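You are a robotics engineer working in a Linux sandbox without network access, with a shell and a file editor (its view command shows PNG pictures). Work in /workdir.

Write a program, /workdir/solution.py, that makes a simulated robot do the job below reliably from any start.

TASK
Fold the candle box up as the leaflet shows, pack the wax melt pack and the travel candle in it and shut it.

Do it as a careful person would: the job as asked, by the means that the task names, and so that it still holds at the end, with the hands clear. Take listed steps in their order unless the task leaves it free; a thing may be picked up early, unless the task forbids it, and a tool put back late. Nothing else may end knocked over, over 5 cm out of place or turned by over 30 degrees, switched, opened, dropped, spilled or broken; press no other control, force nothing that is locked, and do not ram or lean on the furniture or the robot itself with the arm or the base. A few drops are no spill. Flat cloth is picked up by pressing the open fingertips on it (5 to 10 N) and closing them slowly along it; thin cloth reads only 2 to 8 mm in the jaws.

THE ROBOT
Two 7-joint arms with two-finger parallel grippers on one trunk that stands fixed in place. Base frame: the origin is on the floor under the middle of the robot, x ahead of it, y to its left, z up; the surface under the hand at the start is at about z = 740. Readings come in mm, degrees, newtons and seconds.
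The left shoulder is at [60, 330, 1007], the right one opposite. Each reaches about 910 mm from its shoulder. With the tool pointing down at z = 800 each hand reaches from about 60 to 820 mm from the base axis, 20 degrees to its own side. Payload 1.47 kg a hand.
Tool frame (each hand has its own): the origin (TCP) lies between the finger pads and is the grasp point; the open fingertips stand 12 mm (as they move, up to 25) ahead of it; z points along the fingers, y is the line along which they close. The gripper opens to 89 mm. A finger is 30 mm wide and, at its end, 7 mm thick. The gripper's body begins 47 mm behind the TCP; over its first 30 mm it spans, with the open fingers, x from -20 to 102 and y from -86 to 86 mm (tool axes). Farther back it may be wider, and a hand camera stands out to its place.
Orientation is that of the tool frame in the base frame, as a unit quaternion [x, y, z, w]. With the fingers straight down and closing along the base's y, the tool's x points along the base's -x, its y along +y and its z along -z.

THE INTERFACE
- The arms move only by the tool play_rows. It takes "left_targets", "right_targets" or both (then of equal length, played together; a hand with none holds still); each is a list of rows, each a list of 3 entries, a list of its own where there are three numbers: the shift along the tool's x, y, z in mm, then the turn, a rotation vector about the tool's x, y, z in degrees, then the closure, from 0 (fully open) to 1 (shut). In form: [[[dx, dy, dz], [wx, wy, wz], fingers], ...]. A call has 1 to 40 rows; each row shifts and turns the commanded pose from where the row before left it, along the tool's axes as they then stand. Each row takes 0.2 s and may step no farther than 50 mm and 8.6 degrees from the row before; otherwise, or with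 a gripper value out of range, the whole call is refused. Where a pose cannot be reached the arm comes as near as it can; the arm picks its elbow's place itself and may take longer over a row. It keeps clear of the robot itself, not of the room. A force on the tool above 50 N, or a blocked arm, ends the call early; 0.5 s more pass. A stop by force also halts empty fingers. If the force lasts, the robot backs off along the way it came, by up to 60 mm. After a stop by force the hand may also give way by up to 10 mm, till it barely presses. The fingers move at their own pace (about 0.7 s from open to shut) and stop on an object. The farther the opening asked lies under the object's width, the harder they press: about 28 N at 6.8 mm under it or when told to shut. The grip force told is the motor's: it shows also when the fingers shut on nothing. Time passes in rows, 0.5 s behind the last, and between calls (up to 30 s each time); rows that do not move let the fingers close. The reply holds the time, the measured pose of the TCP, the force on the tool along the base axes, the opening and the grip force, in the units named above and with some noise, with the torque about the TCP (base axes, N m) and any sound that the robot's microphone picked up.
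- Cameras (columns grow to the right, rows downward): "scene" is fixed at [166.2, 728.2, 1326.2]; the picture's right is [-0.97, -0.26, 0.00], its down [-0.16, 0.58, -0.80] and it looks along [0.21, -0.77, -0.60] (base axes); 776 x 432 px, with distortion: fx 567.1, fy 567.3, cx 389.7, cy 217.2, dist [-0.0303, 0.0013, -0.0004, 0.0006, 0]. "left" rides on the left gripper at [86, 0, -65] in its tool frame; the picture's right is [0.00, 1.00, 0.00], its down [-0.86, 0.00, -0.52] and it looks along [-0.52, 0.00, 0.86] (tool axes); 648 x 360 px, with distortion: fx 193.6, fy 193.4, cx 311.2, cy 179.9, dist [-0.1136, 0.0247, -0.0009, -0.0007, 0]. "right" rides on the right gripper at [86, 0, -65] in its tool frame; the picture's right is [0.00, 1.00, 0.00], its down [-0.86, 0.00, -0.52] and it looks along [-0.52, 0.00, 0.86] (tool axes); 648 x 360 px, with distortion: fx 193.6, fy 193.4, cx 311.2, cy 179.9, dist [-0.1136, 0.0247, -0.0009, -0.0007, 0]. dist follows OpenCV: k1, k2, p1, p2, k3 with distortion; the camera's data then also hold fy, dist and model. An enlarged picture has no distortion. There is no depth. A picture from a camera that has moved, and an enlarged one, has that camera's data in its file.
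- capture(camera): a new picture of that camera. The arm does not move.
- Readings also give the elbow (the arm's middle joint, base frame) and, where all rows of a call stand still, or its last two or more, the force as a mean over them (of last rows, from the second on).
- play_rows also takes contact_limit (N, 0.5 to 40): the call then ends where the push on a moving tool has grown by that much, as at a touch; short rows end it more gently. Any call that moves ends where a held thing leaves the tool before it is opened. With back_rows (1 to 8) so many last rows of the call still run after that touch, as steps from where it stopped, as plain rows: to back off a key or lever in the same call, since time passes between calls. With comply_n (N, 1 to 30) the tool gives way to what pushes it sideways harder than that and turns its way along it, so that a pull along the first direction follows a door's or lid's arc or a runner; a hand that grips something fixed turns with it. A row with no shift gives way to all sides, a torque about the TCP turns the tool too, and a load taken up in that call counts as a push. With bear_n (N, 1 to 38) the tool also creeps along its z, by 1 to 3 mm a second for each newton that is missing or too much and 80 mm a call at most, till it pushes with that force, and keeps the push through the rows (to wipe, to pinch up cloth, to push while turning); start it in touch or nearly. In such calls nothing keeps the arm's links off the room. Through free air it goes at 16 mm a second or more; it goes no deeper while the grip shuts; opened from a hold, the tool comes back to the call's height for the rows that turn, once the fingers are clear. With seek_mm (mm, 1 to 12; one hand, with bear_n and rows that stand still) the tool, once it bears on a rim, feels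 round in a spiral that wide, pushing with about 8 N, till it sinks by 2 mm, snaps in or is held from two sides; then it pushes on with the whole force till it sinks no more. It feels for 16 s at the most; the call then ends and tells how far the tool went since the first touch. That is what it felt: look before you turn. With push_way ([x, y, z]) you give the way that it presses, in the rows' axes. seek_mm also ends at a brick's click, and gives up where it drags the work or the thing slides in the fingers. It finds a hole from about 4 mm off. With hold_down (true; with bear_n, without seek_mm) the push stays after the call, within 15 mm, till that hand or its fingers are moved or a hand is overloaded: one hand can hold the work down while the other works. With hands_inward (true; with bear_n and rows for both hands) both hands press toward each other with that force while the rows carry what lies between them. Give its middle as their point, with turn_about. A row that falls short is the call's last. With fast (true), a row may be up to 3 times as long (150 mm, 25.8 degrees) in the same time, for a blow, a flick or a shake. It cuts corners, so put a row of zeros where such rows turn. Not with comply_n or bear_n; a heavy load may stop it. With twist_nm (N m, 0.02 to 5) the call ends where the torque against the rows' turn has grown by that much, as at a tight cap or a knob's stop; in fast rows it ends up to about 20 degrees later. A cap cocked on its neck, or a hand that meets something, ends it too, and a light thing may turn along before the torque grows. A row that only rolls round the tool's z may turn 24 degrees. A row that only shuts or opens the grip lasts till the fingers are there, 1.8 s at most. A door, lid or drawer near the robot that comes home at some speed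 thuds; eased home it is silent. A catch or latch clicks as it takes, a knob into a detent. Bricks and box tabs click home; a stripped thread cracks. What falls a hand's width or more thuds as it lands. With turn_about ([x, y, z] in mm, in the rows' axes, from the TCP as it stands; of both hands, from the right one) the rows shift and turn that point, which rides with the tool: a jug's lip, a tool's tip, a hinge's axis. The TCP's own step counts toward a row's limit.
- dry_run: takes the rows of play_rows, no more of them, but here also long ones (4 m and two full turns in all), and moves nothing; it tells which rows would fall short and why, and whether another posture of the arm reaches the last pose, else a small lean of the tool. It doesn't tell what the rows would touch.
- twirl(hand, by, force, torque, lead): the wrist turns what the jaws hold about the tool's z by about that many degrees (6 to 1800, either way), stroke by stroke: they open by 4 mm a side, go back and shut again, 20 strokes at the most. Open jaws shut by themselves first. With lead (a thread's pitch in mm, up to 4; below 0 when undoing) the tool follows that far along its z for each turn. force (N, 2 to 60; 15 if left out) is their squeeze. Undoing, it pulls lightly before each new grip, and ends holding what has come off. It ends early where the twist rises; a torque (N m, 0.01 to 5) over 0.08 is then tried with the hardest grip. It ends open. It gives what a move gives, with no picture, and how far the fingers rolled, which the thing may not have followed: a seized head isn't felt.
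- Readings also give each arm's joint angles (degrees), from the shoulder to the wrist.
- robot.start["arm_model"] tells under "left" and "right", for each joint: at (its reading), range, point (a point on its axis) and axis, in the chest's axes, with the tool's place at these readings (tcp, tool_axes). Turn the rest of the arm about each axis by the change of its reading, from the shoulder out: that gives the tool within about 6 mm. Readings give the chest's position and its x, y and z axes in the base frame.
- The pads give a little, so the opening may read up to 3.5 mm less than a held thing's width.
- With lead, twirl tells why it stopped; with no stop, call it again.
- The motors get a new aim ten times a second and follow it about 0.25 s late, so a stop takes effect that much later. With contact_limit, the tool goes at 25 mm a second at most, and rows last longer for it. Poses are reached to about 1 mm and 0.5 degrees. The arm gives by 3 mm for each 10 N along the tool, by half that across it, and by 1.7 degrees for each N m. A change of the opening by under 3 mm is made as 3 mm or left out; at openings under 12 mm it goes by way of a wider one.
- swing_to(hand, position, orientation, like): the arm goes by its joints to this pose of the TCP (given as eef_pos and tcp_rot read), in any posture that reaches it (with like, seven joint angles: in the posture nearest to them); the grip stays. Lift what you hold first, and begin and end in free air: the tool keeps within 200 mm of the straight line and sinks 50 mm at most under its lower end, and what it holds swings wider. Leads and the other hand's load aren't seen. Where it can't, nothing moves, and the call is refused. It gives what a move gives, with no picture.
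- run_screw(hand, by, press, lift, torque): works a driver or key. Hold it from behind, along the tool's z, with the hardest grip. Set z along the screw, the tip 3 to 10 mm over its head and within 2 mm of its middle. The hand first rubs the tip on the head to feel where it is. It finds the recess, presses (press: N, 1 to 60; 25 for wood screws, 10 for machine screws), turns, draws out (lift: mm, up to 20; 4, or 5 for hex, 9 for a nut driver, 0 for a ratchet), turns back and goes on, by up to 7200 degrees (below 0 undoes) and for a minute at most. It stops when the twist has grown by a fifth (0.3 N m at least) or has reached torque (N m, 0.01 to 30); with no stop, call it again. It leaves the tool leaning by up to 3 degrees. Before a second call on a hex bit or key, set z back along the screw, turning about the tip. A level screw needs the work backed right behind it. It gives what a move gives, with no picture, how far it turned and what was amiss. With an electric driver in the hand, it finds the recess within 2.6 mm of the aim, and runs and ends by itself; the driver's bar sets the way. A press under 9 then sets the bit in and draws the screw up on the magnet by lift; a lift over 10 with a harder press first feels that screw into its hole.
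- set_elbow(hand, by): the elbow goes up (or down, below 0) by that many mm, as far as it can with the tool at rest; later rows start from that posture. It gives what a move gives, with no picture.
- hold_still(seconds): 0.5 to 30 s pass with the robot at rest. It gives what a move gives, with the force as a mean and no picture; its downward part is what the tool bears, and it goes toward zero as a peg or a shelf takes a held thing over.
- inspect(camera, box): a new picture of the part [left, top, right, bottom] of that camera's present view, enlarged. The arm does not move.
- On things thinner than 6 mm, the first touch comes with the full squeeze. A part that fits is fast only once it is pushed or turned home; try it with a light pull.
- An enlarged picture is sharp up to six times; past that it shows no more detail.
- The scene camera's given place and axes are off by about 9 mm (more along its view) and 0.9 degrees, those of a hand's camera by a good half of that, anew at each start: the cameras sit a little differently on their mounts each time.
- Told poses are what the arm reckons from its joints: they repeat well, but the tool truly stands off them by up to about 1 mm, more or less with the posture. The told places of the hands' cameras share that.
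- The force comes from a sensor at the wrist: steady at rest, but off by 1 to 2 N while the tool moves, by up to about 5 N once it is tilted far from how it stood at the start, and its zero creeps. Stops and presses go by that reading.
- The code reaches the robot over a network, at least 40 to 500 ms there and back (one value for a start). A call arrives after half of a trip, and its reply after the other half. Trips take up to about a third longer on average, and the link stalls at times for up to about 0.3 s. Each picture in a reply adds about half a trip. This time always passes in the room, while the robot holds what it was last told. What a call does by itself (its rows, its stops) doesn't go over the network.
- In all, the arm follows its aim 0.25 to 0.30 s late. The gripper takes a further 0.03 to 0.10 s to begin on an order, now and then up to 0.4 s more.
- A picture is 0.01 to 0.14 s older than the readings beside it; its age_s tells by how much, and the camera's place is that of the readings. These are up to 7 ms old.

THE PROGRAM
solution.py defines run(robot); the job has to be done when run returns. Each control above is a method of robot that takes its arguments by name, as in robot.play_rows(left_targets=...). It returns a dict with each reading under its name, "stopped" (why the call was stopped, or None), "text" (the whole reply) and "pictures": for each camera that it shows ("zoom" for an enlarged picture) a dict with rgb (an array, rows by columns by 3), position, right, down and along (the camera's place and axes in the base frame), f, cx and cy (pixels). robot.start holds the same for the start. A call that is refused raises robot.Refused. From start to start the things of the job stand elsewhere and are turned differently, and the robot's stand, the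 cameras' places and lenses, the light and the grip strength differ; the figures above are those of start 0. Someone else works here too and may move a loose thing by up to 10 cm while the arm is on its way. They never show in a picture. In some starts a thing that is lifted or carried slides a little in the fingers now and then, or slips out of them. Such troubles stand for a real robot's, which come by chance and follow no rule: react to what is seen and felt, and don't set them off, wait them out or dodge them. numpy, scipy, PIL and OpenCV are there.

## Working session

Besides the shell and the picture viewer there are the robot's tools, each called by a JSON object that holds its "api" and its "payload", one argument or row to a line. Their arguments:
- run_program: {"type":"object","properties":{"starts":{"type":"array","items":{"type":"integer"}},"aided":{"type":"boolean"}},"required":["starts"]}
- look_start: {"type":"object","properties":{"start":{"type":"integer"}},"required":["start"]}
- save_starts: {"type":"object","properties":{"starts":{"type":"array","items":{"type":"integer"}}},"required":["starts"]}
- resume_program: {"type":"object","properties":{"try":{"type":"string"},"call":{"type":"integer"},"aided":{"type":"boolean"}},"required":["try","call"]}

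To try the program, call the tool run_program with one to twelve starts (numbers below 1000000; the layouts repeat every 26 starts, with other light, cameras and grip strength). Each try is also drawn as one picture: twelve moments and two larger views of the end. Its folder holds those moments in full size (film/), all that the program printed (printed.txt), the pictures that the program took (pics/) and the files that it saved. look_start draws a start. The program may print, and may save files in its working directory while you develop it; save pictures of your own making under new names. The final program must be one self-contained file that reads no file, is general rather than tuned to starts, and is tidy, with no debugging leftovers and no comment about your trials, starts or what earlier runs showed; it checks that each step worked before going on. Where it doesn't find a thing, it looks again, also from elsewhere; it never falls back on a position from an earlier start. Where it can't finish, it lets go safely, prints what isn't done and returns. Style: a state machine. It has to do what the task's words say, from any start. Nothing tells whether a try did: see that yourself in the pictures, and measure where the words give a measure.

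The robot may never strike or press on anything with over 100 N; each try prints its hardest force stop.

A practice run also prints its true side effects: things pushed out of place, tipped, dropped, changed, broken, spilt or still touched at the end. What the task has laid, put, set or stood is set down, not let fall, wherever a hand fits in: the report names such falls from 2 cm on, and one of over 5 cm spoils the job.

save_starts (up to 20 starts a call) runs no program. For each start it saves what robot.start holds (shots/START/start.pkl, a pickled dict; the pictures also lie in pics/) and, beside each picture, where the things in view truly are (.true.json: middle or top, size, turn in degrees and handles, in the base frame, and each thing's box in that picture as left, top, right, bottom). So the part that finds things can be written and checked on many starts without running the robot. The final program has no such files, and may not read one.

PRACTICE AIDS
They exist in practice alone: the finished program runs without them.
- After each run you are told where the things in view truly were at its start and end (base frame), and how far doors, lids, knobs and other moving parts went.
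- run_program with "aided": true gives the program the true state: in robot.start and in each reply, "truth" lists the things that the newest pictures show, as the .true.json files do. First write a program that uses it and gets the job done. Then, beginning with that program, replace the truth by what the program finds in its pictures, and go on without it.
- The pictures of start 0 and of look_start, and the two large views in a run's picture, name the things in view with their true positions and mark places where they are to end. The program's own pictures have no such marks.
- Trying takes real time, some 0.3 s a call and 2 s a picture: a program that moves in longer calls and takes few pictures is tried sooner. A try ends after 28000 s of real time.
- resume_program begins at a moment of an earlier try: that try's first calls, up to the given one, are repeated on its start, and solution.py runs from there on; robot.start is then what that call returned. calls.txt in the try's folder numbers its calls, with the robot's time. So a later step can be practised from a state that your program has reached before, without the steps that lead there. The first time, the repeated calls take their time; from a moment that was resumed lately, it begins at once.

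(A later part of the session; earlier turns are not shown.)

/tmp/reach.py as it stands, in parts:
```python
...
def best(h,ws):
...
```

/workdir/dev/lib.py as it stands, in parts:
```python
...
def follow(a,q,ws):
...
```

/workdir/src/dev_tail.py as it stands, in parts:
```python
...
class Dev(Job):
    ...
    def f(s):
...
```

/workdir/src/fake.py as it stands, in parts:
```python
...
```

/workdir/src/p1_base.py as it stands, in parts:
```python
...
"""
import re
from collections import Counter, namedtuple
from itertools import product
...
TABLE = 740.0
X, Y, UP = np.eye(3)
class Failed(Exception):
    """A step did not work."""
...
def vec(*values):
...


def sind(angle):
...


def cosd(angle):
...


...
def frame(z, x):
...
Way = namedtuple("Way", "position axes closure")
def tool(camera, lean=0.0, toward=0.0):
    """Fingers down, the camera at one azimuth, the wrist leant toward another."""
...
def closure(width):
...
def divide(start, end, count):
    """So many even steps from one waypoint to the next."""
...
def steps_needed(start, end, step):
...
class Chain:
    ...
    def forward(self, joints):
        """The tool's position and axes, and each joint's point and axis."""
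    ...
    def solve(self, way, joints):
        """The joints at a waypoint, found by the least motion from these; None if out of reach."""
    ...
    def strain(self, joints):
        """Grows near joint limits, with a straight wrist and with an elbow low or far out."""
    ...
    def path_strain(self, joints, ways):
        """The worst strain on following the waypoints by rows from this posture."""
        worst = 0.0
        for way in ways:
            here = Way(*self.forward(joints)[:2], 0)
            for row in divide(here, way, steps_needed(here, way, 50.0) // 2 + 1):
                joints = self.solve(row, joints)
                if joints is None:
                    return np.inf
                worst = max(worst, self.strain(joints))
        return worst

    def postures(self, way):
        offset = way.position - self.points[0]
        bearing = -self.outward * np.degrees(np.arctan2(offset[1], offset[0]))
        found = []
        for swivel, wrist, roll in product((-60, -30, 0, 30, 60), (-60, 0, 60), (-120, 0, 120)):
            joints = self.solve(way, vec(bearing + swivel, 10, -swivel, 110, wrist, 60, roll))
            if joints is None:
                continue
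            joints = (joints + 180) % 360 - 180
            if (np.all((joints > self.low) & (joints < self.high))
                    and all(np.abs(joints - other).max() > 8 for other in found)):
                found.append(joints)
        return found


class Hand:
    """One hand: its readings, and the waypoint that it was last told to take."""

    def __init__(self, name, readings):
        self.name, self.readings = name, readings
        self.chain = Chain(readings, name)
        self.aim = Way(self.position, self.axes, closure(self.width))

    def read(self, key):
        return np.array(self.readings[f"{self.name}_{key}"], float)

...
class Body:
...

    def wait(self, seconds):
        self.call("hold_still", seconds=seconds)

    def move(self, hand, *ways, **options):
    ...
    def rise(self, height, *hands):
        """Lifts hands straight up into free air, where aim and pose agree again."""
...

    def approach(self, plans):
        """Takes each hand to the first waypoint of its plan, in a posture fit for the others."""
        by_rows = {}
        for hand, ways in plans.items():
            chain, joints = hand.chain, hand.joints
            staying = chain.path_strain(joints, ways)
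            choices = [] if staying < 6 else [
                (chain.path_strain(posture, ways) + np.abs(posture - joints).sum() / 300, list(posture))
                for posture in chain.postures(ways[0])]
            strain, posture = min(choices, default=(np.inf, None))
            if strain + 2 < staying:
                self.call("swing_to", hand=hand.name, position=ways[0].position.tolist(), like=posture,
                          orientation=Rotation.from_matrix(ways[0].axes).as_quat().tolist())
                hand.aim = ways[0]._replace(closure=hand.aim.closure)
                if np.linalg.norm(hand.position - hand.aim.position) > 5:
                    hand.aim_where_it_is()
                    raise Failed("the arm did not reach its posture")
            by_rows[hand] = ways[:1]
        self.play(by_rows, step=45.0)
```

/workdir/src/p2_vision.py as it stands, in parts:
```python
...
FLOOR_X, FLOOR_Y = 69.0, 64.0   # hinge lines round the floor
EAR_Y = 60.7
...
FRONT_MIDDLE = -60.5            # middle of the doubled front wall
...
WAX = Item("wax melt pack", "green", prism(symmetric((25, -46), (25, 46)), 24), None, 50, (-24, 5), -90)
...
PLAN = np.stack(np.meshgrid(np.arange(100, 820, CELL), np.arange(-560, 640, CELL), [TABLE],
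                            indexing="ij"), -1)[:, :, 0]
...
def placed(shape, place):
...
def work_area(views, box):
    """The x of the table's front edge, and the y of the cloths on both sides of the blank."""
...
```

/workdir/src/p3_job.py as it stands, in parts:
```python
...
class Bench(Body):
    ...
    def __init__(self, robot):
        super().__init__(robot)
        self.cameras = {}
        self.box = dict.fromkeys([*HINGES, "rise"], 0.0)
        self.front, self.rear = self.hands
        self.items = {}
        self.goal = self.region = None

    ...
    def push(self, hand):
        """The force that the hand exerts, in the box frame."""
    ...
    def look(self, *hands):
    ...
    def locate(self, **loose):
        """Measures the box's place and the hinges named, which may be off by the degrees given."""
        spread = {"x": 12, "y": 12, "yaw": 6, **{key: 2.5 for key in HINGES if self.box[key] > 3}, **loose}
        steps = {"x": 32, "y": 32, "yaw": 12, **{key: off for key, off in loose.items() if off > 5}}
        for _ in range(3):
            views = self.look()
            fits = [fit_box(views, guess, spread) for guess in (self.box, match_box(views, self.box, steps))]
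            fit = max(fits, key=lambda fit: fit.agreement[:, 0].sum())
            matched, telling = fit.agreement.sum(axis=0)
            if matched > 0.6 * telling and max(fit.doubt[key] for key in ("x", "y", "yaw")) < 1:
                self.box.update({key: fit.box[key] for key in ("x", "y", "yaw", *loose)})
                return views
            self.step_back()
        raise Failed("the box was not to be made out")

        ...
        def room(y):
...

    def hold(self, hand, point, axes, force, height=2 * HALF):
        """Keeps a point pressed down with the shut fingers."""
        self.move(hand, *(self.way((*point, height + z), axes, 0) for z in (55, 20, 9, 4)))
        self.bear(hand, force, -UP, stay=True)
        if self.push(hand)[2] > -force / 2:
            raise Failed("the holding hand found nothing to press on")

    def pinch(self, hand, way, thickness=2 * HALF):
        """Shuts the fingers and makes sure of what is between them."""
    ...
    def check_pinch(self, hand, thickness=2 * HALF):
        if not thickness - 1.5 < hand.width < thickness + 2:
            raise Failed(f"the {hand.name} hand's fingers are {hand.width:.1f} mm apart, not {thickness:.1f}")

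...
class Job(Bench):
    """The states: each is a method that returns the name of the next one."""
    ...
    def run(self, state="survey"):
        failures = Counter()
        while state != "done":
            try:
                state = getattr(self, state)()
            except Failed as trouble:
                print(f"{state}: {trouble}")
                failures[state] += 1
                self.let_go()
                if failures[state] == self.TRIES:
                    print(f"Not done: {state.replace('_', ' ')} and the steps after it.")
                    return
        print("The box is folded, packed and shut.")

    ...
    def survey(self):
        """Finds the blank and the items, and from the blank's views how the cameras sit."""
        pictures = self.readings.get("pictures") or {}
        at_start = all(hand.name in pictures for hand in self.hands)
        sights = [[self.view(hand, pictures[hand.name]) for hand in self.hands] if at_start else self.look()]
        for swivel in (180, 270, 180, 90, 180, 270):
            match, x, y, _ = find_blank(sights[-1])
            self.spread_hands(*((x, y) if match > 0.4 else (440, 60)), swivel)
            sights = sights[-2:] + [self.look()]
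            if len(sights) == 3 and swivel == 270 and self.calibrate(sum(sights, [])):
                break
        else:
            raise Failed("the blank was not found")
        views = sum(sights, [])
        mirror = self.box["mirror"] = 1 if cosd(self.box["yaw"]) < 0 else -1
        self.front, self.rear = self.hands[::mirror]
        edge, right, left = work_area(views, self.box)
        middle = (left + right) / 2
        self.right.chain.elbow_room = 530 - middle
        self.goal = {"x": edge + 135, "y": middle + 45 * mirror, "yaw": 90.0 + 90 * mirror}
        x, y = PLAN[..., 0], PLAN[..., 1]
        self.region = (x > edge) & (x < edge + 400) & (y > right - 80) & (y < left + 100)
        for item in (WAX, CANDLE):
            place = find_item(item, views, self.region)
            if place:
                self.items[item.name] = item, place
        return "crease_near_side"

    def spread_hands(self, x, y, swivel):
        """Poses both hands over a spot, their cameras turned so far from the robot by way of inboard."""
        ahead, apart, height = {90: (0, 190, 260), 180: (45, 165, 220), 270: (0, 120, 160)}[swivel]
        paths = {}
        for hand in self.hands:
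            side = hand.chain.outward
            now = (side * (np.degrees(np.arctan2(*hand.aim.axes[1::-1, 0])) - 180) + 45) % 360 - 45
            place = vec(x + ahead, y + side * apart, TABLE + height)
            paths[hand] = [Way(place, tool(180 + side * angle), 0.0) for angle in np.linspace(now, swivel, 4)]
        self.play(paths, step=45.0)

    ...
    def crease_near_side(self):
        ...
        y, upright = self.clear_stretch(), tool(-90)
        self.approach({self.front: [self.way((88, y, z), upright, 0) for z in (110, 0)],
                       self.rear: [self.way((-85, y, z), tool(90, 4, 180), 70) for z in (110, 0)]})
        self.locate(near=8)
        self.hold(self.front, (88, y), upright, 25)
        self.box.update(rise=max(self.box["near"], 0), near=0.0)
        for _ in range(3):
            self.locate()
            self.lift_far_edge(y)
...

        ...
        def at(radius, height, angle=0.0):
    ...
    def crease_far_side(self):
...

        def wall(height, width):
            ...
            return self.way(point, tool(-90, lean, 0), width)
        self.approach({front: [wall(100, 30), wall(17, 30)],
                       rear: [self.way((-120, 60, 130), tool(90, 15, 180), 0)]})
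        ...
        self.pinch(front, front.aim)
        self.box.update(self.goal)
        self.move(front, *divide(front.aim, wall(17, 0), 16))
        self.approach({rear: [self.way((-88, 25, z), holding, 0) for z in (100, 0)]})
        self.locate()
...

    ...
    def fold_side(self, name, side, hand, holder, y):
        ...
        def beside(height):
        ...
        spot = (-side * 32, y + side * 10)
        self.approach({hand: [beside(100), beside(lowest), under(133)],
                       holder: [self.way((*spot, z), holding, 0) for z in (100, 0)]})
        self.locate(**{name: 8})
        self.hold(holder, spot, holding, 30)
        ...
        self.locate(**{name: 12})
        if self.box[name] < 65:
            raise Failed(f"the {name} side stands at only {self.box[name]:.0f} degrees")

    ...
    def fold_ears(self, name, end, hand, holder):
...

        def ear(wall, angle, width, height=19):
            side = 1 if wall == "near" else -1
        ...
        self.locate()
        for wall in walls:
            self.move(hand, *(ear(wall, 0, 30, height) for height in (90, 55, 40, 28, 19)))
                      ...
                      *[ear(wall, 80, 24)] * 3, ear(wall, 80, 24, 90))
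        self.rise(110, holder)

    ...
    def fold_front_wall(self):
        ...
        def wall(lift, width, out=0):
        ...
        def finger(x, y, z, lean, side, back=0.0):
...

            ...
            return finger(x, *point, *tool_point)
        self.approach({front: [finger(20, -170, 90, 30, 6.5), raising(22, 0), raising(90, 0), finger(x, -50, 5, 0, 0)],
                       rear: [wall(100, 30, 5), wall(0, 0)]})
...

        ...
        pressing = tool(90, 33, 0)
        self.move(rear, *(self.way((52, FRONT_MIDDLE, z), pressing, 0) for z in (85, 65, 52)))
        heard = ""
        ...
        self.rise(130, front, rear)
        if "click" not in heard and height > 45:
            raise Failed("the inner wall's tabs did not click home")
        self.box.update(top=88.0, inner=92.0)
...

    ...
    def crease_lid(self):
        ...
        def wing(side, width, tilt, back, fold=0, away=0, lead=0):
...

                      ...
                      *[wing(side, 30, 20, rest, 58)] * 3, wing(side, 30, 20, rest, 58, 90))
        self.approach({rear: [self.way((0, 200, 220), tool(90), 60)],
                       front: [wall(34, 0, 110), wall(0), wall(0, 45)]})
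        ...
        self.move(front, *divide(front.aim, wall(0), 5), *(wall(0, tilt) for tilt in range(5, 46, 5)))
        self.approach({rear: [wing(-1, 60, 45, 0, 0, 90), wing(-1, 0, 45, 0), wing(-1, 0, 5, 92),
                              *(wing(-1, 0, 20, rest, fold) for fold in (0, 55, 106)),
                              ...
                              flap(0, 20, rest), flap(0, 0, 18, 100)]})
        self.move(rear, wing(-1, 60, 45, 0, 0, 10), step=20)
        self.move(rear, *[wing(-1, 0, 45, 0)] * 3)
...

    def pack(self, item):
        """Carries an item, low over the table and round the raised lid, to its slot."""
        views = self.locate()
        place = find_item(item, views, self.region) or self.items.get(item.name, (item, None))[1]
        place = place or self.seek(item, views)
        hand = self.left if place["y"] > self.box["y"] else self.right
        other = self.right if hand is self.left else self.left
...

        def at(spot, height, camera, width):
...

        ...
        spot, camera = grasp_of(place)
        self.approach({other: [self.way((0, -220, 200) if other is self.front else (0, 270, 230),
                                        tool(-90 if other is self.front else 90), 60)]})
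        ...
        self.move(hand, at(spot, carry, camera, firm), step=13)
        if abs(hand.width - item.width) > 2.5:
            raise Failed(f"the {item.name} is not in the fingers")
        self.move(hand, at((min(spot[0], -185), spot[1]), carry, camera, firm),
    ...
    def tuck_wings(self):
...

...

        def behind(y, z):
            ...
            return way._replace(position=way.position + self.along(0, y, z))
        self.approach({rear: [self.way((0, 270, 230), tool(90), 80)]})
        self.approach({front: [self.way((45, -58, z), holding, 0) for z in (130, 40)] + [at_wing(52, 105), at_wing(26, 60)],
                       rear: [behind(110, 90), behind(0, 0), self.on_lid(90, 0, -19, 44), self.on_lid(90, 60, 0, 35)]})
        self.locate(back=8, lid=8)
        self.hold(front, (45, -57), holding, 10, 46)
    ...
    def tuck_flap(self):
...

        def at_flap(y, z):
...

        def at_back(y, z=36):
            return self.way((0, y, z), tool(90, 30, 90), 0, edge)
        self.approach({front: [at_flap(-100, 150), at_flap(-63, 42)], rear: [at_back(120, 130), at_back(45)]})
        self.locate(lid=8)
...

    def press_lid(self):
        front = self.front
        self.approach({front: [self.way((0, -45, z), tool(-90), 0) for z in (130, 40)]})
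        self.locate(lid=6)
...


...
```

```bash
        if 'mirror' in s.box:
            b = s.cur.get('candle box')
            if b:
                v = np.r_[s.to_box(vec(*b['centre'])) - (0, 0, 1.3), (b['yaw'] - s.box['yaw'] + 180) % 360 - 180, b['tilt']]
                if np.abs(v).max() > 1.6: bs = 'box%s' % v.round().astype(int)
            for h in (s.front, s.rear):
                if np.linalg.norm(h.force) > 1.5: fs += ' %s%s@%s' % ('F' if h is s.front else 'K', s.push(h), s.tip(h).round().astype(int))
                if 1 < h.width < 12 or (h.width > 12 and h.read('gripper_force') > 3): fs += ' w%.1f' % h.width
        extra = [l[:170] for l in r['text'].split('\n') if any(w in l for w in ('leant', 'sound', 'heard', 'click', 'short', 'stopped', 'itself'))]
        who = ''.join('F' if h is s.front else 'K' for h in s.hands if h.name + '_targets' in k or k.get('hand') == h.name)
        what = {'play_rows': 'bear' if 'bear_n' in k else '', 'hold_still': 'wait', 'swing_to': 'swing'}[control]
        line = [f for f in traceback.extract_stack() if f.name in STATES or f.name in ('fold_side', 'fold_ears', 'pack', 'lift_far_edge', 'let_go')]
        s.log('#%d t%.0f' % (s.n, r['t']), 'L%d' % line[-1].lineno if line else '', who + what, fs, ' '.join(out), bs, '; '.join(extra))
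        return r
    def true_box(s):
        t = s.truth; c = t.get('candle box')
        if not c: return None
        b = dict(s.box); m = b.get('mirror', 1)
        for name, v in t.items():
            if 'now' in v and name[11:] in SHORT: b[hinge_of(name[11:], m)] = v['now']
        yaw, o = c['yaw'], vec(*c['centre'][:2]); P, Q = [(0, 0)], [o]
        L = {'left side': (-69, 0), 'right side': (69, 0), 'front wall': (0, -64), 'back wall': (0, 64)}
        if abs(b['back']) < 4 and abs(b['lid']) < 4: L.update({'lid': (0, 103), 'lid flap': (0, 221)})
        for k, p in L.items():
            if 'candle box ' + k in s.fresh: P.append(p); Q.append(s.fresh['candle box ' + k]['pivot'][:2])
        b['rise'] = 0.
        if s.state == 'crease_near_side' and c['tilt'] > 0:
            b['rise'] = float(np.degrees(np.arcsin((c['centre'][2] - 741.3) / 69))); b['near'] = 0.
        P, Q = np.array(P, float), np.array(Q, float); P[:, 0] = m * 69 + (P[:, 0] - m * 69) * cosd(b['rise'])
        if len(P) >= 4:
            H = (P - P.mean(0)).T @ (Q - Q.mean(0)); yaw = np.degrees(np.arctan2(H[0, 1] - H[1, 0], H[0, 0] + H[1, 1]))
        o = Q.mean(0) - turn(UP, yaw)[:2, :2] @ P.mean(0)
        b.update(x=o[0], y=o[1], yaw=yaw); return b
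    def look(s, *hands):
        s.shots = []; before = dict(s.box); views = Job.look(s, *hands); s.fresh = {}
        for shot in s.shots: s.fresh.update({t['name']: t for t in shot.get('truth') or []})
        s.nlook += 1
        pickle.dump(dict(shots=s.shots, state=s.state, box=before, loose=getattr(s, 'loose', None), true=s.true_box(), truth=s.truth, call=s.n,
                         cams={h.name: (c.error.copy(), c.white) for h, c in s.cameras.items()}), open('look_%03d.pkl' % s.nlook, 'wb'))
        return views
    def compare(s, tag, keys=()):
        t = s.true_box()
        if t is None: return s.log(tag, vec(s.box['x'], s.box['y'], s.box['yaw']), {k: round(s.box[k]) for k in keys})
        d = box_axes(s.box).T @ (s.box['x'] - t['x'], s.box['y'] - t['y'], 0)
        s.log(tag, vec(d[0], d[1], (s.box['yaw'] - t['yaw'] + 180) % 360 - 180), ' '.join('%s %.0f/%.0f' % (k, s.box[k], t[k]) for k in keys))
    def locate(s, **loose):
        s.loose = loose
        if not s.TRUTH:
            views = Job.locate(s, **loose); s.compare('  loc%d' % s.nlook, loose); s.loose = None; return views
        prior = dict(s.box); s.step_back, keep = (lambda: (_ for _ in ()).throw(Failed('unsure'))), s.step_back
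        got = []; s.look = lambda *h: got.append(Dev.look(s, *h)) or got[-1]
        try: Job.locate(s, **loose); s.compare('  shadow%d' % s.nlook, loose)
        except Failed: s.log('  shadow%d unsure' % s.nlook)
        del s.look, s.step_back; s.loose = None
        t = s.true_box(); s.box = prior; s.box.update({k: t[k] for k in ('x', 'y', 'yaw', *loose)})
        return got[-1]
    def calibrate(s, views):
        ok = Job.calibrate(s, views); s.compare('calib %s' % ok); s.log(*(c.error for c in s.cameras.values())); return ok
    def seek(s, item, views):
        t = s.truth.get(item.name)
        try: p = Job.seek(s, item, views)
        except Failed:
            if not s.TRUTH: raise
            p = None
        if t:
            t = s.truth[item.name]; s.log('  seek', item.name, p and vec(p['x'] - t['centre'][0], p['y'] - t['centre'][1], (p['yaw'] - t['yaw'] + 90) % 180 - 90))
            if s.TRUTH: p = dict(x=t['centre'][0], y=t['centre'][1], z=TABLE, yaw=t['yaw'])
        return p
    def save(s):
        pickle.dump(dict(box=s.box, items={k: v[1] for k, v in s.items.items()}, goal=s.goal, region=s.region, room=s.right.chain.elbow_room, model={k: s.robot.start.get(k) for k in ('arm_model',)},
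                         cams={h.name: (c.error, c.white) for h, c in s.cameras.items()}, aims={h.name: tuple(h.aim) for h in s.hands}, state=s.state, n=s.n, truth=s.truth, shown=s.shown), open('state_%03d.pkl' % s.n, 'wb'))
    def restore(s, d):
        s.box, s.goal, s.region, s.right.chain.elbow_room, s.n = d['box'], d['goal'], d['region'], d['room'], d['n']
        s.items = {i.name: (i, d['items'][i.name]) for i in (WAX, CANDLE) if i.name in d['items']}
        s.front, s.rear = s.hands[::s.box['mirror']]; s.truth = d['truth'] | s.truth; s.shown = d['shown']; s.saved = d['cams']
        for h in s.hands: h.aim = Way(*d['aims'][h.name])
    def view(s, hand, picture):
        if hand not in s.cameras and hasattr(s, 'saved'):
            c = s.cameras[hand] = Camera(picture); c.error, c.white = s.saved[hand.name]
        return Job.view(s, hand, picture)
STATES = [k for k, f in vars(Job).items() if callable(f) and f.__code__.co_argcount == 1 and k not in ('run',)]
def wrap(name):
    def f(s):
        if s.STOP == name: s.log('STOP'); s.state = name; s.save(); return 'done'
        s.state = name; s.log('==', name, '#%d t%.0f real%.0f' % (s.n, s.readings['t'], time.time() - s.t0)); s.save()
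        try: return getattr(Job, name)(s)
        except Failed as e: s.log('FAILED', e); raise
    return f
for _k in STATES: setattr(Dev, _k, wrap(_k))
def run(robot):
    Dev.TRUTH, Dev.STOP, Dev.TRIES = CONFIG.get('truth', False), CONFIG.get('stop'), CONFIG.get('tries', 3)
    state = 'survey'
    if 'resume' in CONFIG:
        d = pickle.load(open(CONFIG['resume'], 'rb')); robot.start.update(d['model']); state = CONFIG.get('state', d['state'])
    s = Dev(robot); s.log('wall clock', time.strftime('%H:%M:%S', time.gmtime()))
    if 'resume' in CONFIG: s.restore(d)
    try: s.run(state)
    except Exception: s.log(traceback.format_exc()); raise
    finally: s.log('end real%.0f' % (time.time() - s.t0), time.strftime('%H:%M:%S', time.gmtime()), 'goal', s.goal and vec(*s.goal.values()), s.shown)
E
cat > /workdir/src/build.sh <<'E'
#!/bin/sh
# build.sh final | build.sh "truth=True, stop='x'"
cd /workdir/src
cat p1_base.py p2_vision.py p3_job.py > ../solution.py
if [ "$1" != final ]; then cat dev_tail.py >> ../solution.py; echo "CONFIG = dict($1)" >> ../solution.py; fi
python -m py_compile ../solution.py
E
chmod +x build.sh
cat > /workdir/src/fake.py <<'E'
"kinematic-only robot: checks reach, strain and code paths for the layouts"
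import sys,pickle,json,glob,os
os.makedirs('/tmp/fake',exist_ok=True); os.chdir('/tmp/fake')
exec(open('/workdir/src/p1_base.py').read()+open('/workdir/src/p2_vision.py').read()+open('/workdir/src/p3_job.py').read())
import traceback
np.set_printoptions(precision=0,suppress=True,linewidth=200)
tp=pickle.load(open('/workdir/dev/trueposes.pkl','rb'))
EDGE=[200,250,250,300,300,250,300,200,300,250,200,250,200,250,300,300,350,350,250,200,300,300,300,250,350,250]
class Fake:
    class Refused(Exception): pass
    def __init__(s,n):
        s.start=pickle.load(open(f'/workdir/shots/{n}/start.pkl','rb')); s.ch={h:Chain(s.start,h) for h in('left','right')}
        s.q={h:np.array(s.start[h+'_joint angles']) for h in s.ch}; s.w={h:88.8 for h in s.ch}; s.t=0; s.cmd={h:s.ch[h].forward(s.q[h])[:2] for h in s.ch}; s.notes={}
    def reply(s,text=''):
        r=dict(stopped=None,text=text+'click',t=s.t)
        for h in s.ch:
            p,R,_,_=s.ch[h].forward(s.q[h]); r[h+'_eef_pos']=p; r[h+'_tcp_rot']=Rotation.from_matrix(R).as_quat(); r[h+'_joint angles']=s.q[h]; r[h+'_grip_width']=s.w[h]
        return r
    def note(s,h,v):
        f=[f for f in traceback.extract_stack() if f.name in ST][-1]; k=(f.name,h[0]); s.notes[k]=max(s.notes.get(k,(0,)),(round(v),f.lineno,str(s.q[h])))
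    def play_rows(s,**k):
        for h in s.ch:
            rows=k.get(h+'_targets',[]); assert len(rows)<=40
            for d,w,g in rows:
                assert np.linalg.norm(d)<=50 and (np.linalg.norm(w)<=8.6 or np.linalg.norm(w[:2])<.02 and np.linalg.norm(d)<.02),(d,w)
                p,R=s.cmd[h]; s.cmd[h]=(p+R@d,R@Rotation.from_rotvec(w,degrees=True).as_matrix()); s.w[h]=88.8*(1-g)
                q=s.ch[h].solve(Way(*s.cmd[h],0),s.q[h])
                if q is None: s.note(h,9999)
                else:
                    s.q[h]=q; v=s.ch[h].strain(q)
                    if v>8: s.note(h,v)
            if rows: n=len(rows)
        s.t+=.2*n+.8; return s.reply()
    def hold_still(s,seconds): s.t+=seconds+.3; return s.reply()
    def swing_to(s,hand,position,orientation,like):
        s.q[hand]=np.array(like); s.cmd[hand]=(np.array(position),Rotation.from_quat(orientation).as_matrix()); s.t+=7; s.sw.append([f for f in traceback.extract_stack() if f.name in ST][-1].name+hand[0].upper()); return s.reply()
ST=[k for k,f in vars(Job).items() if callable(f) and f.__code__.co_argcount==1]
class J(Job):
    TRIES=1
    def locate(s,**k): return []
    def look(s,*h): return []
    def check_pinch(s,*a): pass
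    def push(s,h): return vec(0,0,-50)
    def feel(s,hand,way_at,depth,*a): s.move(hand,way_at(depth)); return depth
    def seek(s,item,v): return s.items[item.name][1]
    def survey(s):
        c,yaw=tp[s.n]; s.box.update(x=c[0],y=c[1],yaw=yaw); m=s.box['mirror']=1 if cosd(yaw)<0 else -1
        for sw in(180,270): s.spread_hands(c[0],c[1],sw)
        s.front,s.rear=s.hands[::m]; T={}
        for f in glob.glob(f'/workdir/shots/{s.n}/pics/*.true.json'):
            j=json.load(open(f))
            for t in (j if isinstance(j,list) else j.get('things',j.get('truth',[]))): T[t['name']]=t
        ry={0:86,17:-14,22:-14,11:36,20:36}.get(s.n) or T['yellow t-shirt']['centre'][1]-350; mid=ry-24
        s.right.chain.elbow_room=s.robot.ch['right'].elbow_room=530-mid; s.goal=dict(x=EDGE[s.n]+135,y=mid+45*m,yaw=90.+90*m)
        for it in(WAX,CANDLE): t=T[it.name]; s.items[it.name]=it,dict(x=t['centre'][0],y=t['centre'][1],z=740,yaw=t['yaw'])
        return 'crease_near_side'
def find_item(*a,**k): return None
Hand.width=property(lambda s: float(s.read('grip_width'))+(4 if 45<s.read('grip_width')<51 else 0))
for n in map(int,sys.argv[1:]):
    r=Fake(n); r.sw=[]; j=J(r); j.n=n; j.run(); print(n,'t=%.0f'%r.t,' '.join(r.sw))
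    for k,v in r.notes.items(): print('   ',k,v)
E
cd /workdir; time python src/fake.py 8 2 7
```

```text
The box is folded, packed and shut.
8 t=473 fold_near_sideL crease_lidL crease_lidR pack_candleR tuck_wingsL tuck_flapL
    ('fold_far_side', 'r') (9, 952, '[ 40.  61. -29.  61.  34.  94. 101.]')
    ('fold_front_ears', 'l') (1008, 992, '[-11.  11.  54. 147. -47.  24. 174.]')
    ('crease_lid', 'r') (30, 1154, '[  61.  -59.  -33.  156.  -22.   58. -132.]')
    ('tuck_wings', 'l') (1045, 1278, '[ 212.   20. -153.  155.  -16.   19.   77.]')
The box is folded, packed and shut.
2 t=485 fold_near_sideR fold_far_sideR fold_back_earsL pack_waxR tuck_wingsR tuck_wingsL tuck_flapR
    ('crease_far_side', 'r') (1011, 947, '[-75.  30. 120. 157. -53.  44. 178.]')
    ('fold_far_side', 'l') (11, 952, '[ 37.  64.  -2.  51.  19.  91. 121.]')
    ('tuck_wings', 'r') (1010, 1271, '[  8. -57.  51. 179.  83.  45. -11.]')
The box is folded, packed and shut.
7 t=494 crease_near_sideL fold_near_sideL fold_far_sideL fold_back_earsR crease_lidR crease_lidR pack_candleR tuck_wingsL tuck_flapL
    ('survey', 'l') (1717, 48, '[-62. -87.  59. 154.  60. 100. 410.]')
    ('crease_far_side', 'l') (1035, 942, '[ 130.  -65.  -86.  126.  -38.   88. -199.]')
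    ('fold_front_ears', 'l') (1015, 992, '[  9. -74.  51. 179.  48.  62. 101.]')
    ('fold_front_wall', 'r') (1046, 1090, '[ 48.  29.  32. 114. -64.  54. 213.]')
    ('crease_lid', 'r') (105, 1154, '[  43.  -45.   16.  155.   18.   48. -132.]')
    ('tuck_wings', 'l') (1009, 1271, '[ -43.  -50.   49.  180. -100.  -62.  121.]')
real	0m10.412s
user	0m9.918s
sys	0m0.145s
```

```bash
cd /workdir/src; wc -l p*.py; python - <<'E'
s=open('p3_job.py').read()
s=s.replace('''            place = vec(x + ahead, y + side * apart, TABLE + height)
''','''            place = vec(max(x, 420) + ahead, min(y, 90) + side * apart, TABLE + height)
''')
open('p3_job.py','w').write(s)
s=open('fake.py').read()
s=s.replace("                else:\n                    s.q[h]=q;","                else:\n                    s.seg[h][-1][2].append(Way(*s.cmd[h],0)); s.seg[h][-1][3]=max(s.seg[h][-1][3],s.ch[h].strain(q))\n                    s.q[h]=q;")
s=s.replace("s.notes={}\n","s.notes={}; s.seg={h:[['start',0,[],0]] for h in s.ch}\n")
s=s.replace("    def locate(s,**k)","""    def approach(s,plans):
        Job.approach(s,plans); f=[f for f in traceback.extract_stack() if f.name in ST][-1]
        for h in plans: s.robot.seg[h.name].append([f.name,traceback.extract_stack()[-2].lineno-OFF,[h.aim],0])
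    def locate(s,**k)""")
s=s.replace("import traceback","import traceback\nOFF=len((open('/workdir/src/p1_base.py').read()+open('/workdir/src/p2_vision.py').read()).split('\\n'))-1")
s=s.replace("    for k,v in r.notes.items(): print('   ',k,v)","""    for h in r.seg:
        for name,line,ws,v in r.seg[h]:
            if v>12:
                ch=r.ch[h]; best=min([(ch.path_strain(q,ws[::3]),str(q)) for q in ch.postures(ws[0])],default=(9999,''))
                print('   ',h[0],name,line,'%.0f best %.0f'%(v,best[0]),best[1],r.notes.get((name,h[0]),(0,0,0))[2])""")
open('fake.py','w').write(s)
E
cd /workdir; python src/fake.py 8 2 7 0 6 24 19 4 2>&1 | grep -v "^The box"
```

```text
  310 p1_base.py
  354 p2_vision.py
  661 p3_job.py
 1325 total
8 t=473 fold_near_sideL crease_lidL crease_lidR pack_candleR tuck_wingsL tuck_flapL
    l fold_front_ears 347 1008 best 2 [ 77. -13. -28. 148. -27.  37. 159.] [-11.  11.  54. 147. -47.  24. 174.]
    l tuck_wings 595 1045 best 2 [-21. -10.  54. 143.  65.  41. -17.] [ 212.   20. -153.  155.  -16.   19.   77.]
    r crease_lid 479 30 best 2 [  4.  13. -13. 103.  44.  87. -25.] [  61.  -59.  -33.  156.  -22.   58. -132.]
2 t=485 fold_near_sideR fold_far_sideR fold_back_earsL pack_waxR tuck_wingsR tuck_wingsL tuck_flapR
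    r crease_far_side 264 1011 best 1 [-30. -46.  83. 140.  54.  50.  92.] [-75.  30. 120. 157. -53.  44. 178.]
    r tuck_wings 595 1010 best 109 [ 109.  -48.  -79.  136.  154.  -39. -136.] [  8. -57.  51. 179.  83.  45. -11.]
7 t=494 crease_near_sideL fold_near_sideL fold_far_sideL fold_back_earsR crease_lidR crease_lidR pack_candleR tuck_wingsL tuck_flapL
    l start 0 1838 best 3 [  81.  -48.  -68.  117.  -44.   87. -155.] 0
    l crease_far_side 264 1035 best 5 [ 23. -47.  41. 169.  24.  49. 143.] [ 130.  -65.  -86.  126.  -38.   88. -199.]
    l fold_far_side 309 16 best 5 [ -3. -44.  59. 162.  41.  41. 109.] 0
    l fold_front_ears 347 1015 best 1011 [ 46. -64.  -2. 180. -14.  55. 142.] [  9. -74.  51. 179.  48.  62. 101.]
    l tuck_wings 595 1009 best 7 [  97.  -55.  -68.  147.  149.  -41. -128.] [ -43.  -50.   49.  180. -100.  -62.  121.]
    r fold_front_wall 389 1046 best 6 [-26. -25.  87. 137.  57.  41. 111.] [ 48.  29.  32. 114. -64.  54. 213.]
    r crease_lid 479 105 best 4 [-53. -10.  63. 126.  57.  76. -19.] [  43.  -45.   16.  155.   18.   48. -132.]
0 t=500 fold_near_sideL crease_far_sideL fold_far_sideL fold_back_earsR crease_lidR crease_lidR tuck_wingsR tuck_wingsL tuck_flapL
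    l fold_far_side 309 16 best 5 [ -3. -44.  59. 162.  41.  41. 109.] 0
    l fold_front_ears 347 1015 best 1011 [ 46. -64.  -2. 180. -14.  55. 142.] [  9. -74.  51. 179.  48.  62. 101.]
    l tuck_wings 595 1009 best 7 [  97.  -55.  -68.  147.  149.  -41. -128.] [ -42.  -50.   49.  180. -100.  -62.  121.]
    r fold_front_wall 389 1046 best 6 [-26. -26.  87. 137.  57.  41. 110.] [ 48.  28.  32. 115. -64.  54. 213.]
    r crease_lid 479 105 best 4 [-53. -10.  62. 126.  57.  76. -19.] [  43.  -45.   15.  155.   18.   48. -132.]
    r pack_wax 553 1104 best 1084 [ -19.   13.   53.  104.  -11.   68. -102.] 0
6 t=476 fold_near_sideL crease_lidR crease_lidL crease_lidR pack_candleR tuck_wingsL
    r fold_front_wall 389 1033 best 5 [ -9. -14.  45. 147.  41.  39.  95.] [ 79.  11. -25. 139. -64.  25. 203.]
    r crease_lid 479 29 best 2 [  4.  14. -13. 103.  44.  87. -25.] [  61.  -59.  -33.  156.  -22.   58. -133.]
24 t=465 crease_near_sideL fold_near_sideL pack_candleR tuck_wingsL
    l start 0 1008 best 2 [  96.  -47.  -70.  121.  -44.   82. -138.] 0
    r fold_far_side 309 14 best 9999  [ 24.  64.   5.  33.  10.  99. 136.]
    r fold_front_wall 389 1019 best 3 [ 86.  18. -41. 120.  39.  40. 109.] [ 71.  33. -11. 106. -44.  34. 188.]
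    r crease_lid 479 24 best 4 [-4. 24. 16. 92. 42. 73. -8.] [ 65.  20.  -8. 111. -35.  39. 173.]
    r pack_wax 553 13 best 7 [ 15.  32.  10.  71.  -5.  77. -36.] [ 34.  61.  -6.  48.   6.  71. -51.]
19 t=501 crease_near_sideL fold_near_sideL crease_far_sideL fold_far_sideL fold_back_earsR crease_lidR crease_lidR pack_candleR tuck_wingsL tuck_flapL
    l crease_far_side 264 1035 best 2 [ -6. -49.  69. 153.  41.  57. 151.] [ 140.  -56.  -92.  122.  -30.   81. -202.]
    l tuck_wings 595 1017 best 1017 [ 18. -37.   6. 169.  53.  46. -14.] [ 41. -62.  17. 190.  55.  34.  11.]
    r fold_front_wall 389 1049 best 5 [-17. -34.  74. 145.  64.  48. 102.] [ 41.  21.  37. 125. -66.  50. 215.]
    r crease_lid 479 80 best 2 [-32.  -7.  36. 127.  51.  77. -21.] [  44.  -55.    9.  160.   15.   54. -135.]
4 t=484 fold_near_sideR fold_front_earsR fold_front_wallR crease_lidL crease_lidL pack_candleR tuck_wingsR
    l start 0 1008 best 2 [  91.  -56.  -50.  123.  -40.   98. -130.] 0
    l fold_front_wall 389 1019 best 1015 [-37. -27.  74. 142.  58.  50.  87.] [111.  21. -55. 137. -40.  17. 187.]
```

```bash
cd /workdir/src; python - <<'E'
import re
def sub(s,a,b,n=1):
    assert s.count(a)>=1,a
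    return s.replace(a,b) if n==0 else s.replace(a,b,n)
def cut(s,a,b,new):
    i=s.index(a); j=s.index(b,i); return s[:i]+new+s[j:]
s=open('p1_base.py').read()
s=sub(s,'import re\n','import copy\nimport re\n')
s=cut(s,'        worst = 0.0\n','    def postures','''        worst, here = 0.0, Way(*self.forward(joints)[:2], 0)
        for way in ways:
            count = steps_needed(here, way, 20.0)
            if count < 2:
                continue
            for row in divide(here, way, (count + 2) // 3):
                joints = self.solve(row, joints)
                if joints is None:
                    return np.inf
                worst = max(worst, self.strain(joints))
            here = way
        return worst

''')
s=sub(s,'''        self.aim = Way(self.position, self.axes, closure(self.width))

''','''        self.aim = Way(self.position, self.axes, closure(self.width))
        self.plans = []

''')
s=sub(s,'"""One hand: its readings, and the waypoint that it was last told to take."""','"""One hand: its readings, its last waypoint (aim) and those expected after each approach (plans)."""')
s=cut(s,'    def approach(self, plans):','            chain, joints =','''    def approach(self, hovers):
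        """Takes hands to waypoints in free air, in postures fit for what is to follow."""
        for hand, hover in hovers.items():
            ways = [hover, *(hand.plans.pop(0) if hand.plans else ())]
''')
s=sub(s,'chain.postures(ways[0])','chain.postures(hover)'); s=sub(s,'ways[0]','hover',0)
s=cut(s,'            by_rows[hand]','        self.play(by_rows','')
s=sub(s,'self.play(by_rows, step=45.0)','self.play({hand: [hover] for hand, hover in hovers.items()}, step=45.0)')
s=sub(s,'''    def wait(self, seconds):''','''    def require(self, fine, trouble):
        if not fine:
            raise Failed(trouble)

    def wait(self, seconds):''')
open('p1_base.py','w').write(s)

s=open('p3_job.py').read()
s=sub(s,'''        if self.push(hand)[2] > -force / 2:
            raise Failed("the holding hand found nothing to press on")''','''        self.require(self.push(hand)[2] < -force / 2, "the holding hand found nothing to press on")''')
s=cut(s,'        if not thickness - 1.5','    def feel','''        self.require(thickness - 1.5 < hand.width < thickness + 2,
                     f"the {hand.name} hand's fingers are {hand.width:.1f} mm apart, not {thickness:.1f}")

''')
s=sub(s,'''        self.goal = self.region = None''','''        self.edge = self.middle = self.region = None''')
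s=sub(s,'''    def hold(self, hand, point''','''    def work_place(self, half_width):
        """Where to work on the box: between the cloths, and as far out as the items leave room."""
        mirror = self.box["mirror"]
        nearest = min((placed(item.shape, place)[:, 0].min() for item, place in self.items.values()),
                      default=self.edge)
        return {"x": max(self.edge + 130, min(440, nearest - half_width - 10)),
                "y": self.middle + 45 * mirror, "yaw": 90.0 + 90 * mirror}

    def hold(self, hand, point''')
s=sub(s,'''                state = getattr(self, state)()
''','''                if state != "survey":
                    Rehearsal(self).plan(state)
                state = getattr(self, state)()
''')
s=cut(s,'        edge, right, left = work_area','        for item in (WAX','''        self.edge, right, left = work_area(views, self.box)
        self.middle = (left + right) / 2
        self.right.chain.elbow_room = 530 - self.middle
        x, y = PLAN[..., 0], PLAN[..., 1]
        self.region = (x > self.edge) & (x < self.edge + 400) & (y > right - 80) & (y < left + 100)
''')
s=sub(s,'np.linspace(now, swivel, 4)]','np.linspace(now, swivel, 5)[1:]]')
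s=cut(s,'        self.approach({self.front: [self.way((88','        self.locate(near=8)','''        self.approach({self.front: self.way((88, y, 110), upright, 0),
                       self.rear: self.way((-85, y, 110), tool(90, 4, 180), 70)})
''')
s=cut(s,'        self.approach({front: [wall(100, 30), wall(17','        self.locate()','''        self.approach({front: wall(100, 30), rear: self.way((-120, 60, 130), tool(90, 15, 180), 0)})
''')
s=sub(s,'self.box.update(self.goal)','self.box.update(self.work_place(112))')
s=sub(s,'self.box.update(self.goal)','self.box.update(self.work_place(95))')
s=sub(s,'{rear: [self.way((-88, 25, z), holding, 0) for z in (100, 0)]}','{rear: self.way((-88, 25, 100), holding, 0)}')
s=cut(s,'        self.approach({hand: [beside(100)','        self.locate(**{name: 8})','''        self.approach({hand: beside(100), holder: self.way((*spot, 100), holding, 0)})
''')
s=sub(s,'''        if self.box[name] < 65:
            raise Failed(f"the {name} side stands at only {self.box[name]:.0f} degrees")''','''        self.require(self.box[name] > 65, f"the {name} side stands at only {self.box[name]:.0f} degrees")''')
s=cut(s,'        def ear(wall, angle','        self.locate()','''        def ear(side, angle, width, height=20, out=0):
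            across = cosd(angle) * end * Y - sind(angle) * side * X
            point = vec(side * (FLOOR_X + out), end * EAR_Y, height) + 32 * across
            return self.way(point, frame(-UP, side * across), width)
        self.approach({holder: self.way((*spot, 110), holding, 0), hand: ear(1, 0, 30, 110)})
''')
s=cut(s,'        for wall in walls:','        self.rise(110, holder)','''        for wall, side in (("near", 1), ("far", -1)):
            if self.box[f"{wall} {name} ear"] > 45:
                continue
            self.move(hand, *(ear(side, 0, 30, height, 6) for height in (90, 55, 40, 28, 20)))
            self.pinch(hand, ear(side, 0, 0))
            self.move(hand, *(ear(side, angle, 0) for angle in np.linspace(0, 142, 20)[1:]))
            self.wait(5)
            self.check_pinch(hand)
            self.box[f"{wall} {name} ear"] = 83.0
            self.move(hand, *(ear(side, angle, 0) for angle in np.linspace(142, 80, 9)[1:]),
                      *[ear(side, 80, 24)] * 3, ear(side, 80, 24, 90))
''')
s=cut(s,'        self.approach({front: [finger(20','        self.locate()','''        self.approach({front: finger(20, -170, 90, 30, 6.5), rear: wall(100, 30, 5)})
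''')
s=sub(s,'''        self.move(rear, *(self.way((52, FRONT_MIDDLE, z), pressing, 0) for z in (85, 65, 52)))''','''        self.approach({rear: self.way((70, -40, 110), pressing, 0)})
        self.move(rear, *(self.way((52, FRONT_MIDDLE, z), pressing, 0) for z in (85, 65, 52)))''')
s=sub(s,'''        if "click" not in heard and height > 45:
            raise Failed("the inner wall's tabs did not click home")''','''        self.require("click" in heard or height < 45, "the inner wall's tabs did not click home")''')
s=cut(s,'        self.approach({rear: [self.way((0, 200, 220)','        self.locate()','''        self.approach({rear: self.way((0, 200, 220), tool(90), 60)})
        self.approach({front: wall(34, 0, 110)})
''')
s=cut(s,'        self.approach({rear: [wing(-1, 60, 45','        self.move(rear, wing(-1, 60, 45, 0, 0, 10)','''        self.approach({rear: wing(-1, 60, 45, 0, 0, 90)})
''')
s=cut(s,'    def pack(self, item):','        hand = self.left if','''    def pack(self, item):
        """Carries an item, low over the table and round the raised lid, to its slot."""
        place = self.items[item.name][1] if item.name in self.items else self.seek(item, self.look())
''')
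s=cut(s,'        self.approach({other: [','        for _ in range(3):\n            self.move(hand, at(spot, 90','''        aside = (0, -220, 200) if other is self.front else (0, 270, 230)
        self.approach({other: self.way(aside, tool(np.sign(aside[1]) * 90), 60)})
        self.approach({hand: at(spot, 220, camera, wide)})
        self.locate()
''')
s=sub(s,'''        if abs(hand.width - item.width) > 2.5:
            raise Failed(f"the {item.name} is not in the fingers")''','''        self.require(abs(hand.width - item.width) < 2.5, f"the {item.name} is not in the fingers")''')
s=sub(s,'''        if abs(hand.width - item.width) > 2.5:
            raise Failed(f"the {item.name} slipped out")''','''        self.require(abs(hand.width - item.width) < 2.5, f"the {item.name} slipped out")''')
s=cut(s,'        self.approach({rear: [self.way((0, 270, 230)','        self.locate(back=8','''        self.approach({rear: self.way((0, 270, 230), tool(90), 80)})
        self.approach({front: self.way((45, -58, 130), holding, 0), rear: behind(110, 90)})
''')
s=sub(s,'{front: [at_flap(-100, 150), at_flap(-63, 42)], rear: [at_back(120, 130), at_back(45)]}','{front: at_flap(-100, 150), rear: at_back(120, 130)}')
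s=sub(s,'{front: [self.way((0, -45, z), tool(-90), 0) for z in (130, 40)]}','{front: self.way((0, -45, 130), tool(-90), 0)}')
s=sub(s,'''def run(robot):
    Job''','''class Rehearsal(Job):
    """Goes through a state without the robot, to learn the waypoints that follow each approach."""

    def __init__(self, job):
        vars(self).update(copy.deepcopy(vars(job), {id(job.robot): None, id(job.cameras): None}))
        self.job = job

    def plan(self, state):
        for hand in self.hands:
            hand.plans = [[]]
        getattr(self, state)()
        for hand, real in zip(self.hands, self.job.hands):
            real.plans = hand.plans[1:]

    def play(self, paths, step=None, **options):
        for hand, ways in paths.items():
            hand.plans[-1] += ways
            hand.aim = ways[-1]
            self.readings[hand.name + "_eef_pos"] = hand.aim.position
            self.readings[hand.name + "_tcp_rot"] = Rotation.from_matrix(hand.aim.axes).as_quat()
        return {"text": ""}

    def approach(self, hovers):
        for hand, hover in hovers.items():
            hand.plans.append([])
            self.move(hand, hover)

    def feel(self, hand, way_at, depth, *_):
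        return depth

    def seek(self, item, views):
        return self.items[item.name][1] if item.name in self.items else self.box

    def skip(self, *_, **__):
        return []

    wait = require = look = locate = skip


def run(robot):
    Job''')
open('p3_job.py','w').write(s)

s=open('fake.py').read()
s=sub(s,"s.goal=dict(x=EDGE[s.n]+135,y=mid+45*m,yaw=90.+90*m)","s.edge=EDGE[s.n]; s.middle=mid")
s=sub(s,"    def check_pinch(s,*a): pass\n","    def require(s,*a): pass\n")
s=sub(s,"ST=[k for k,f in vars(Job).items() if callable(f) and f.__code__.co_argcount==1]","ST=[k for k,f in vars(Job).items() if callable(f) and f.__code__.co_argcount==1]\nimport time")
s=sub(s,"print(n,'t=%.0f'%r.t,","print(n,'t=%.0f'%r.t,'x%.0f'%j.box['x'],")
open('fake.py','w').write(s)
s=open('dev_tail.py').read()
s=sub(s,"goal=s.goal,","edge=s.edge, middle=s.middle,")
s=sub(s,"s.box, s.goal, s.region, s.right.chain.elbow_room, s.n = d['box'], d['goal'],","s.box, s.edge, s.middle, s.region, s.right.chain.elbow_room, s.n = d['box'], d['edge'], d['middle'],")
s=sub(s,"'goal', s.goal and vec(*s.goal.values())","'edge', s.edge, s.middle")
open('dev_tail.py','w').write(s)
E
cd /workdir; time python src/fake.py 8 2 7 0 6 24 19 4 2>&1 | grep -v "^The box"
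```

```text
8 t=472 x440 fold_near_sideL fold_front_wallR crease_lidL crease_lidR tuck_wingsR
    r pack_wax 548 1144 best 1080 [-39.  32.  66.  91. -30.  77. -16.] 0
    r pack_candle 547 1144 best 0 [ -1. -18.   3. 131.   1.  67.  92.] [  11.  -18.   -8.  131.   -3.   67. -265.]
2 t=473 x401 fold_near_sideR fold_front_wallL crease_lidL pack_waxR tuck_flapR
7 t=500 x382 crease_near_sideL fold_near_sideL crease_far_sideL fold_front_wallR crease_lidR crease_lidR pack_candleR tuck_wingsL tuck_wingsR tuck_flapL
    l start 0 1844 best 1 [  50.  -17.  -55.  120.  -15.   71. -172.] 0
0 t=495 x352 fold_near_sideL crease_far_sideL fold_front_wallR crease_lidR crease_lidR pack_candleR tuck_wingsL tuck_wingsR tuck_flapL
6 t=474 x440 fold_near_sideL fold_front_wallR crease_lidR tuck_wingsL tuck_wingsR
    r pack_wax 548 1135 best 1054 [  45.   24.  -39.   88.   16.   73. -116.] 0
    r pack_candle 547 1135 best 0 [ -1. -18.   3. 131.   1.  67.  92.] [  26.  -19.  -21.  131.   -7.   67. -261.]
24 t=480 x480 crease_near_sideL fold_near_sideL fold_front_wallR crease_lidR tuck_wingsL tuck_wingsR
    r pack_wax 548 1113 best 1069 [ 56.  44. -59.  70.  37.  85. -57.] [ 28.  71.  20.  31. -19.  80. -47.]
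    r pack_candle 547 1113 best 0 [  0.  -5.  21. 118.   2.  67. 110.] [ -20.   -6.   40.  118.    4.   67. -252.]
19 t=504 x370 crease_near_sideL fold_near_sideL crease_far_sideL fold_front_wallR crease_lidR crease_lidR pack_waxR tuck_wingsL tuck_wingsR tuck_flapL
    l tuck_wings 588 1012 best 14 [-27. -39.  45. 160.  71.  67. -29.] [ -4. -64.  53. 179.  87.  64. -18.]
    r pack_wax 548 1098 best 1067 [ 31.   7.  -7. 106.   1.  67.  20.] 0
    r pack_candle 547 1098 best 0 [  7. -29.  12. 139.   6.  69. 105.] [  35.  -29.  -12.  139.   -6.   69. -243.]
4 t=475 x440 fold_near_sideR fold_front_earsR fold_front_wallL crease_lidR tuck_wingsR
real	0m33.135s
user	0m32.884s
sys	0m0.134s
```

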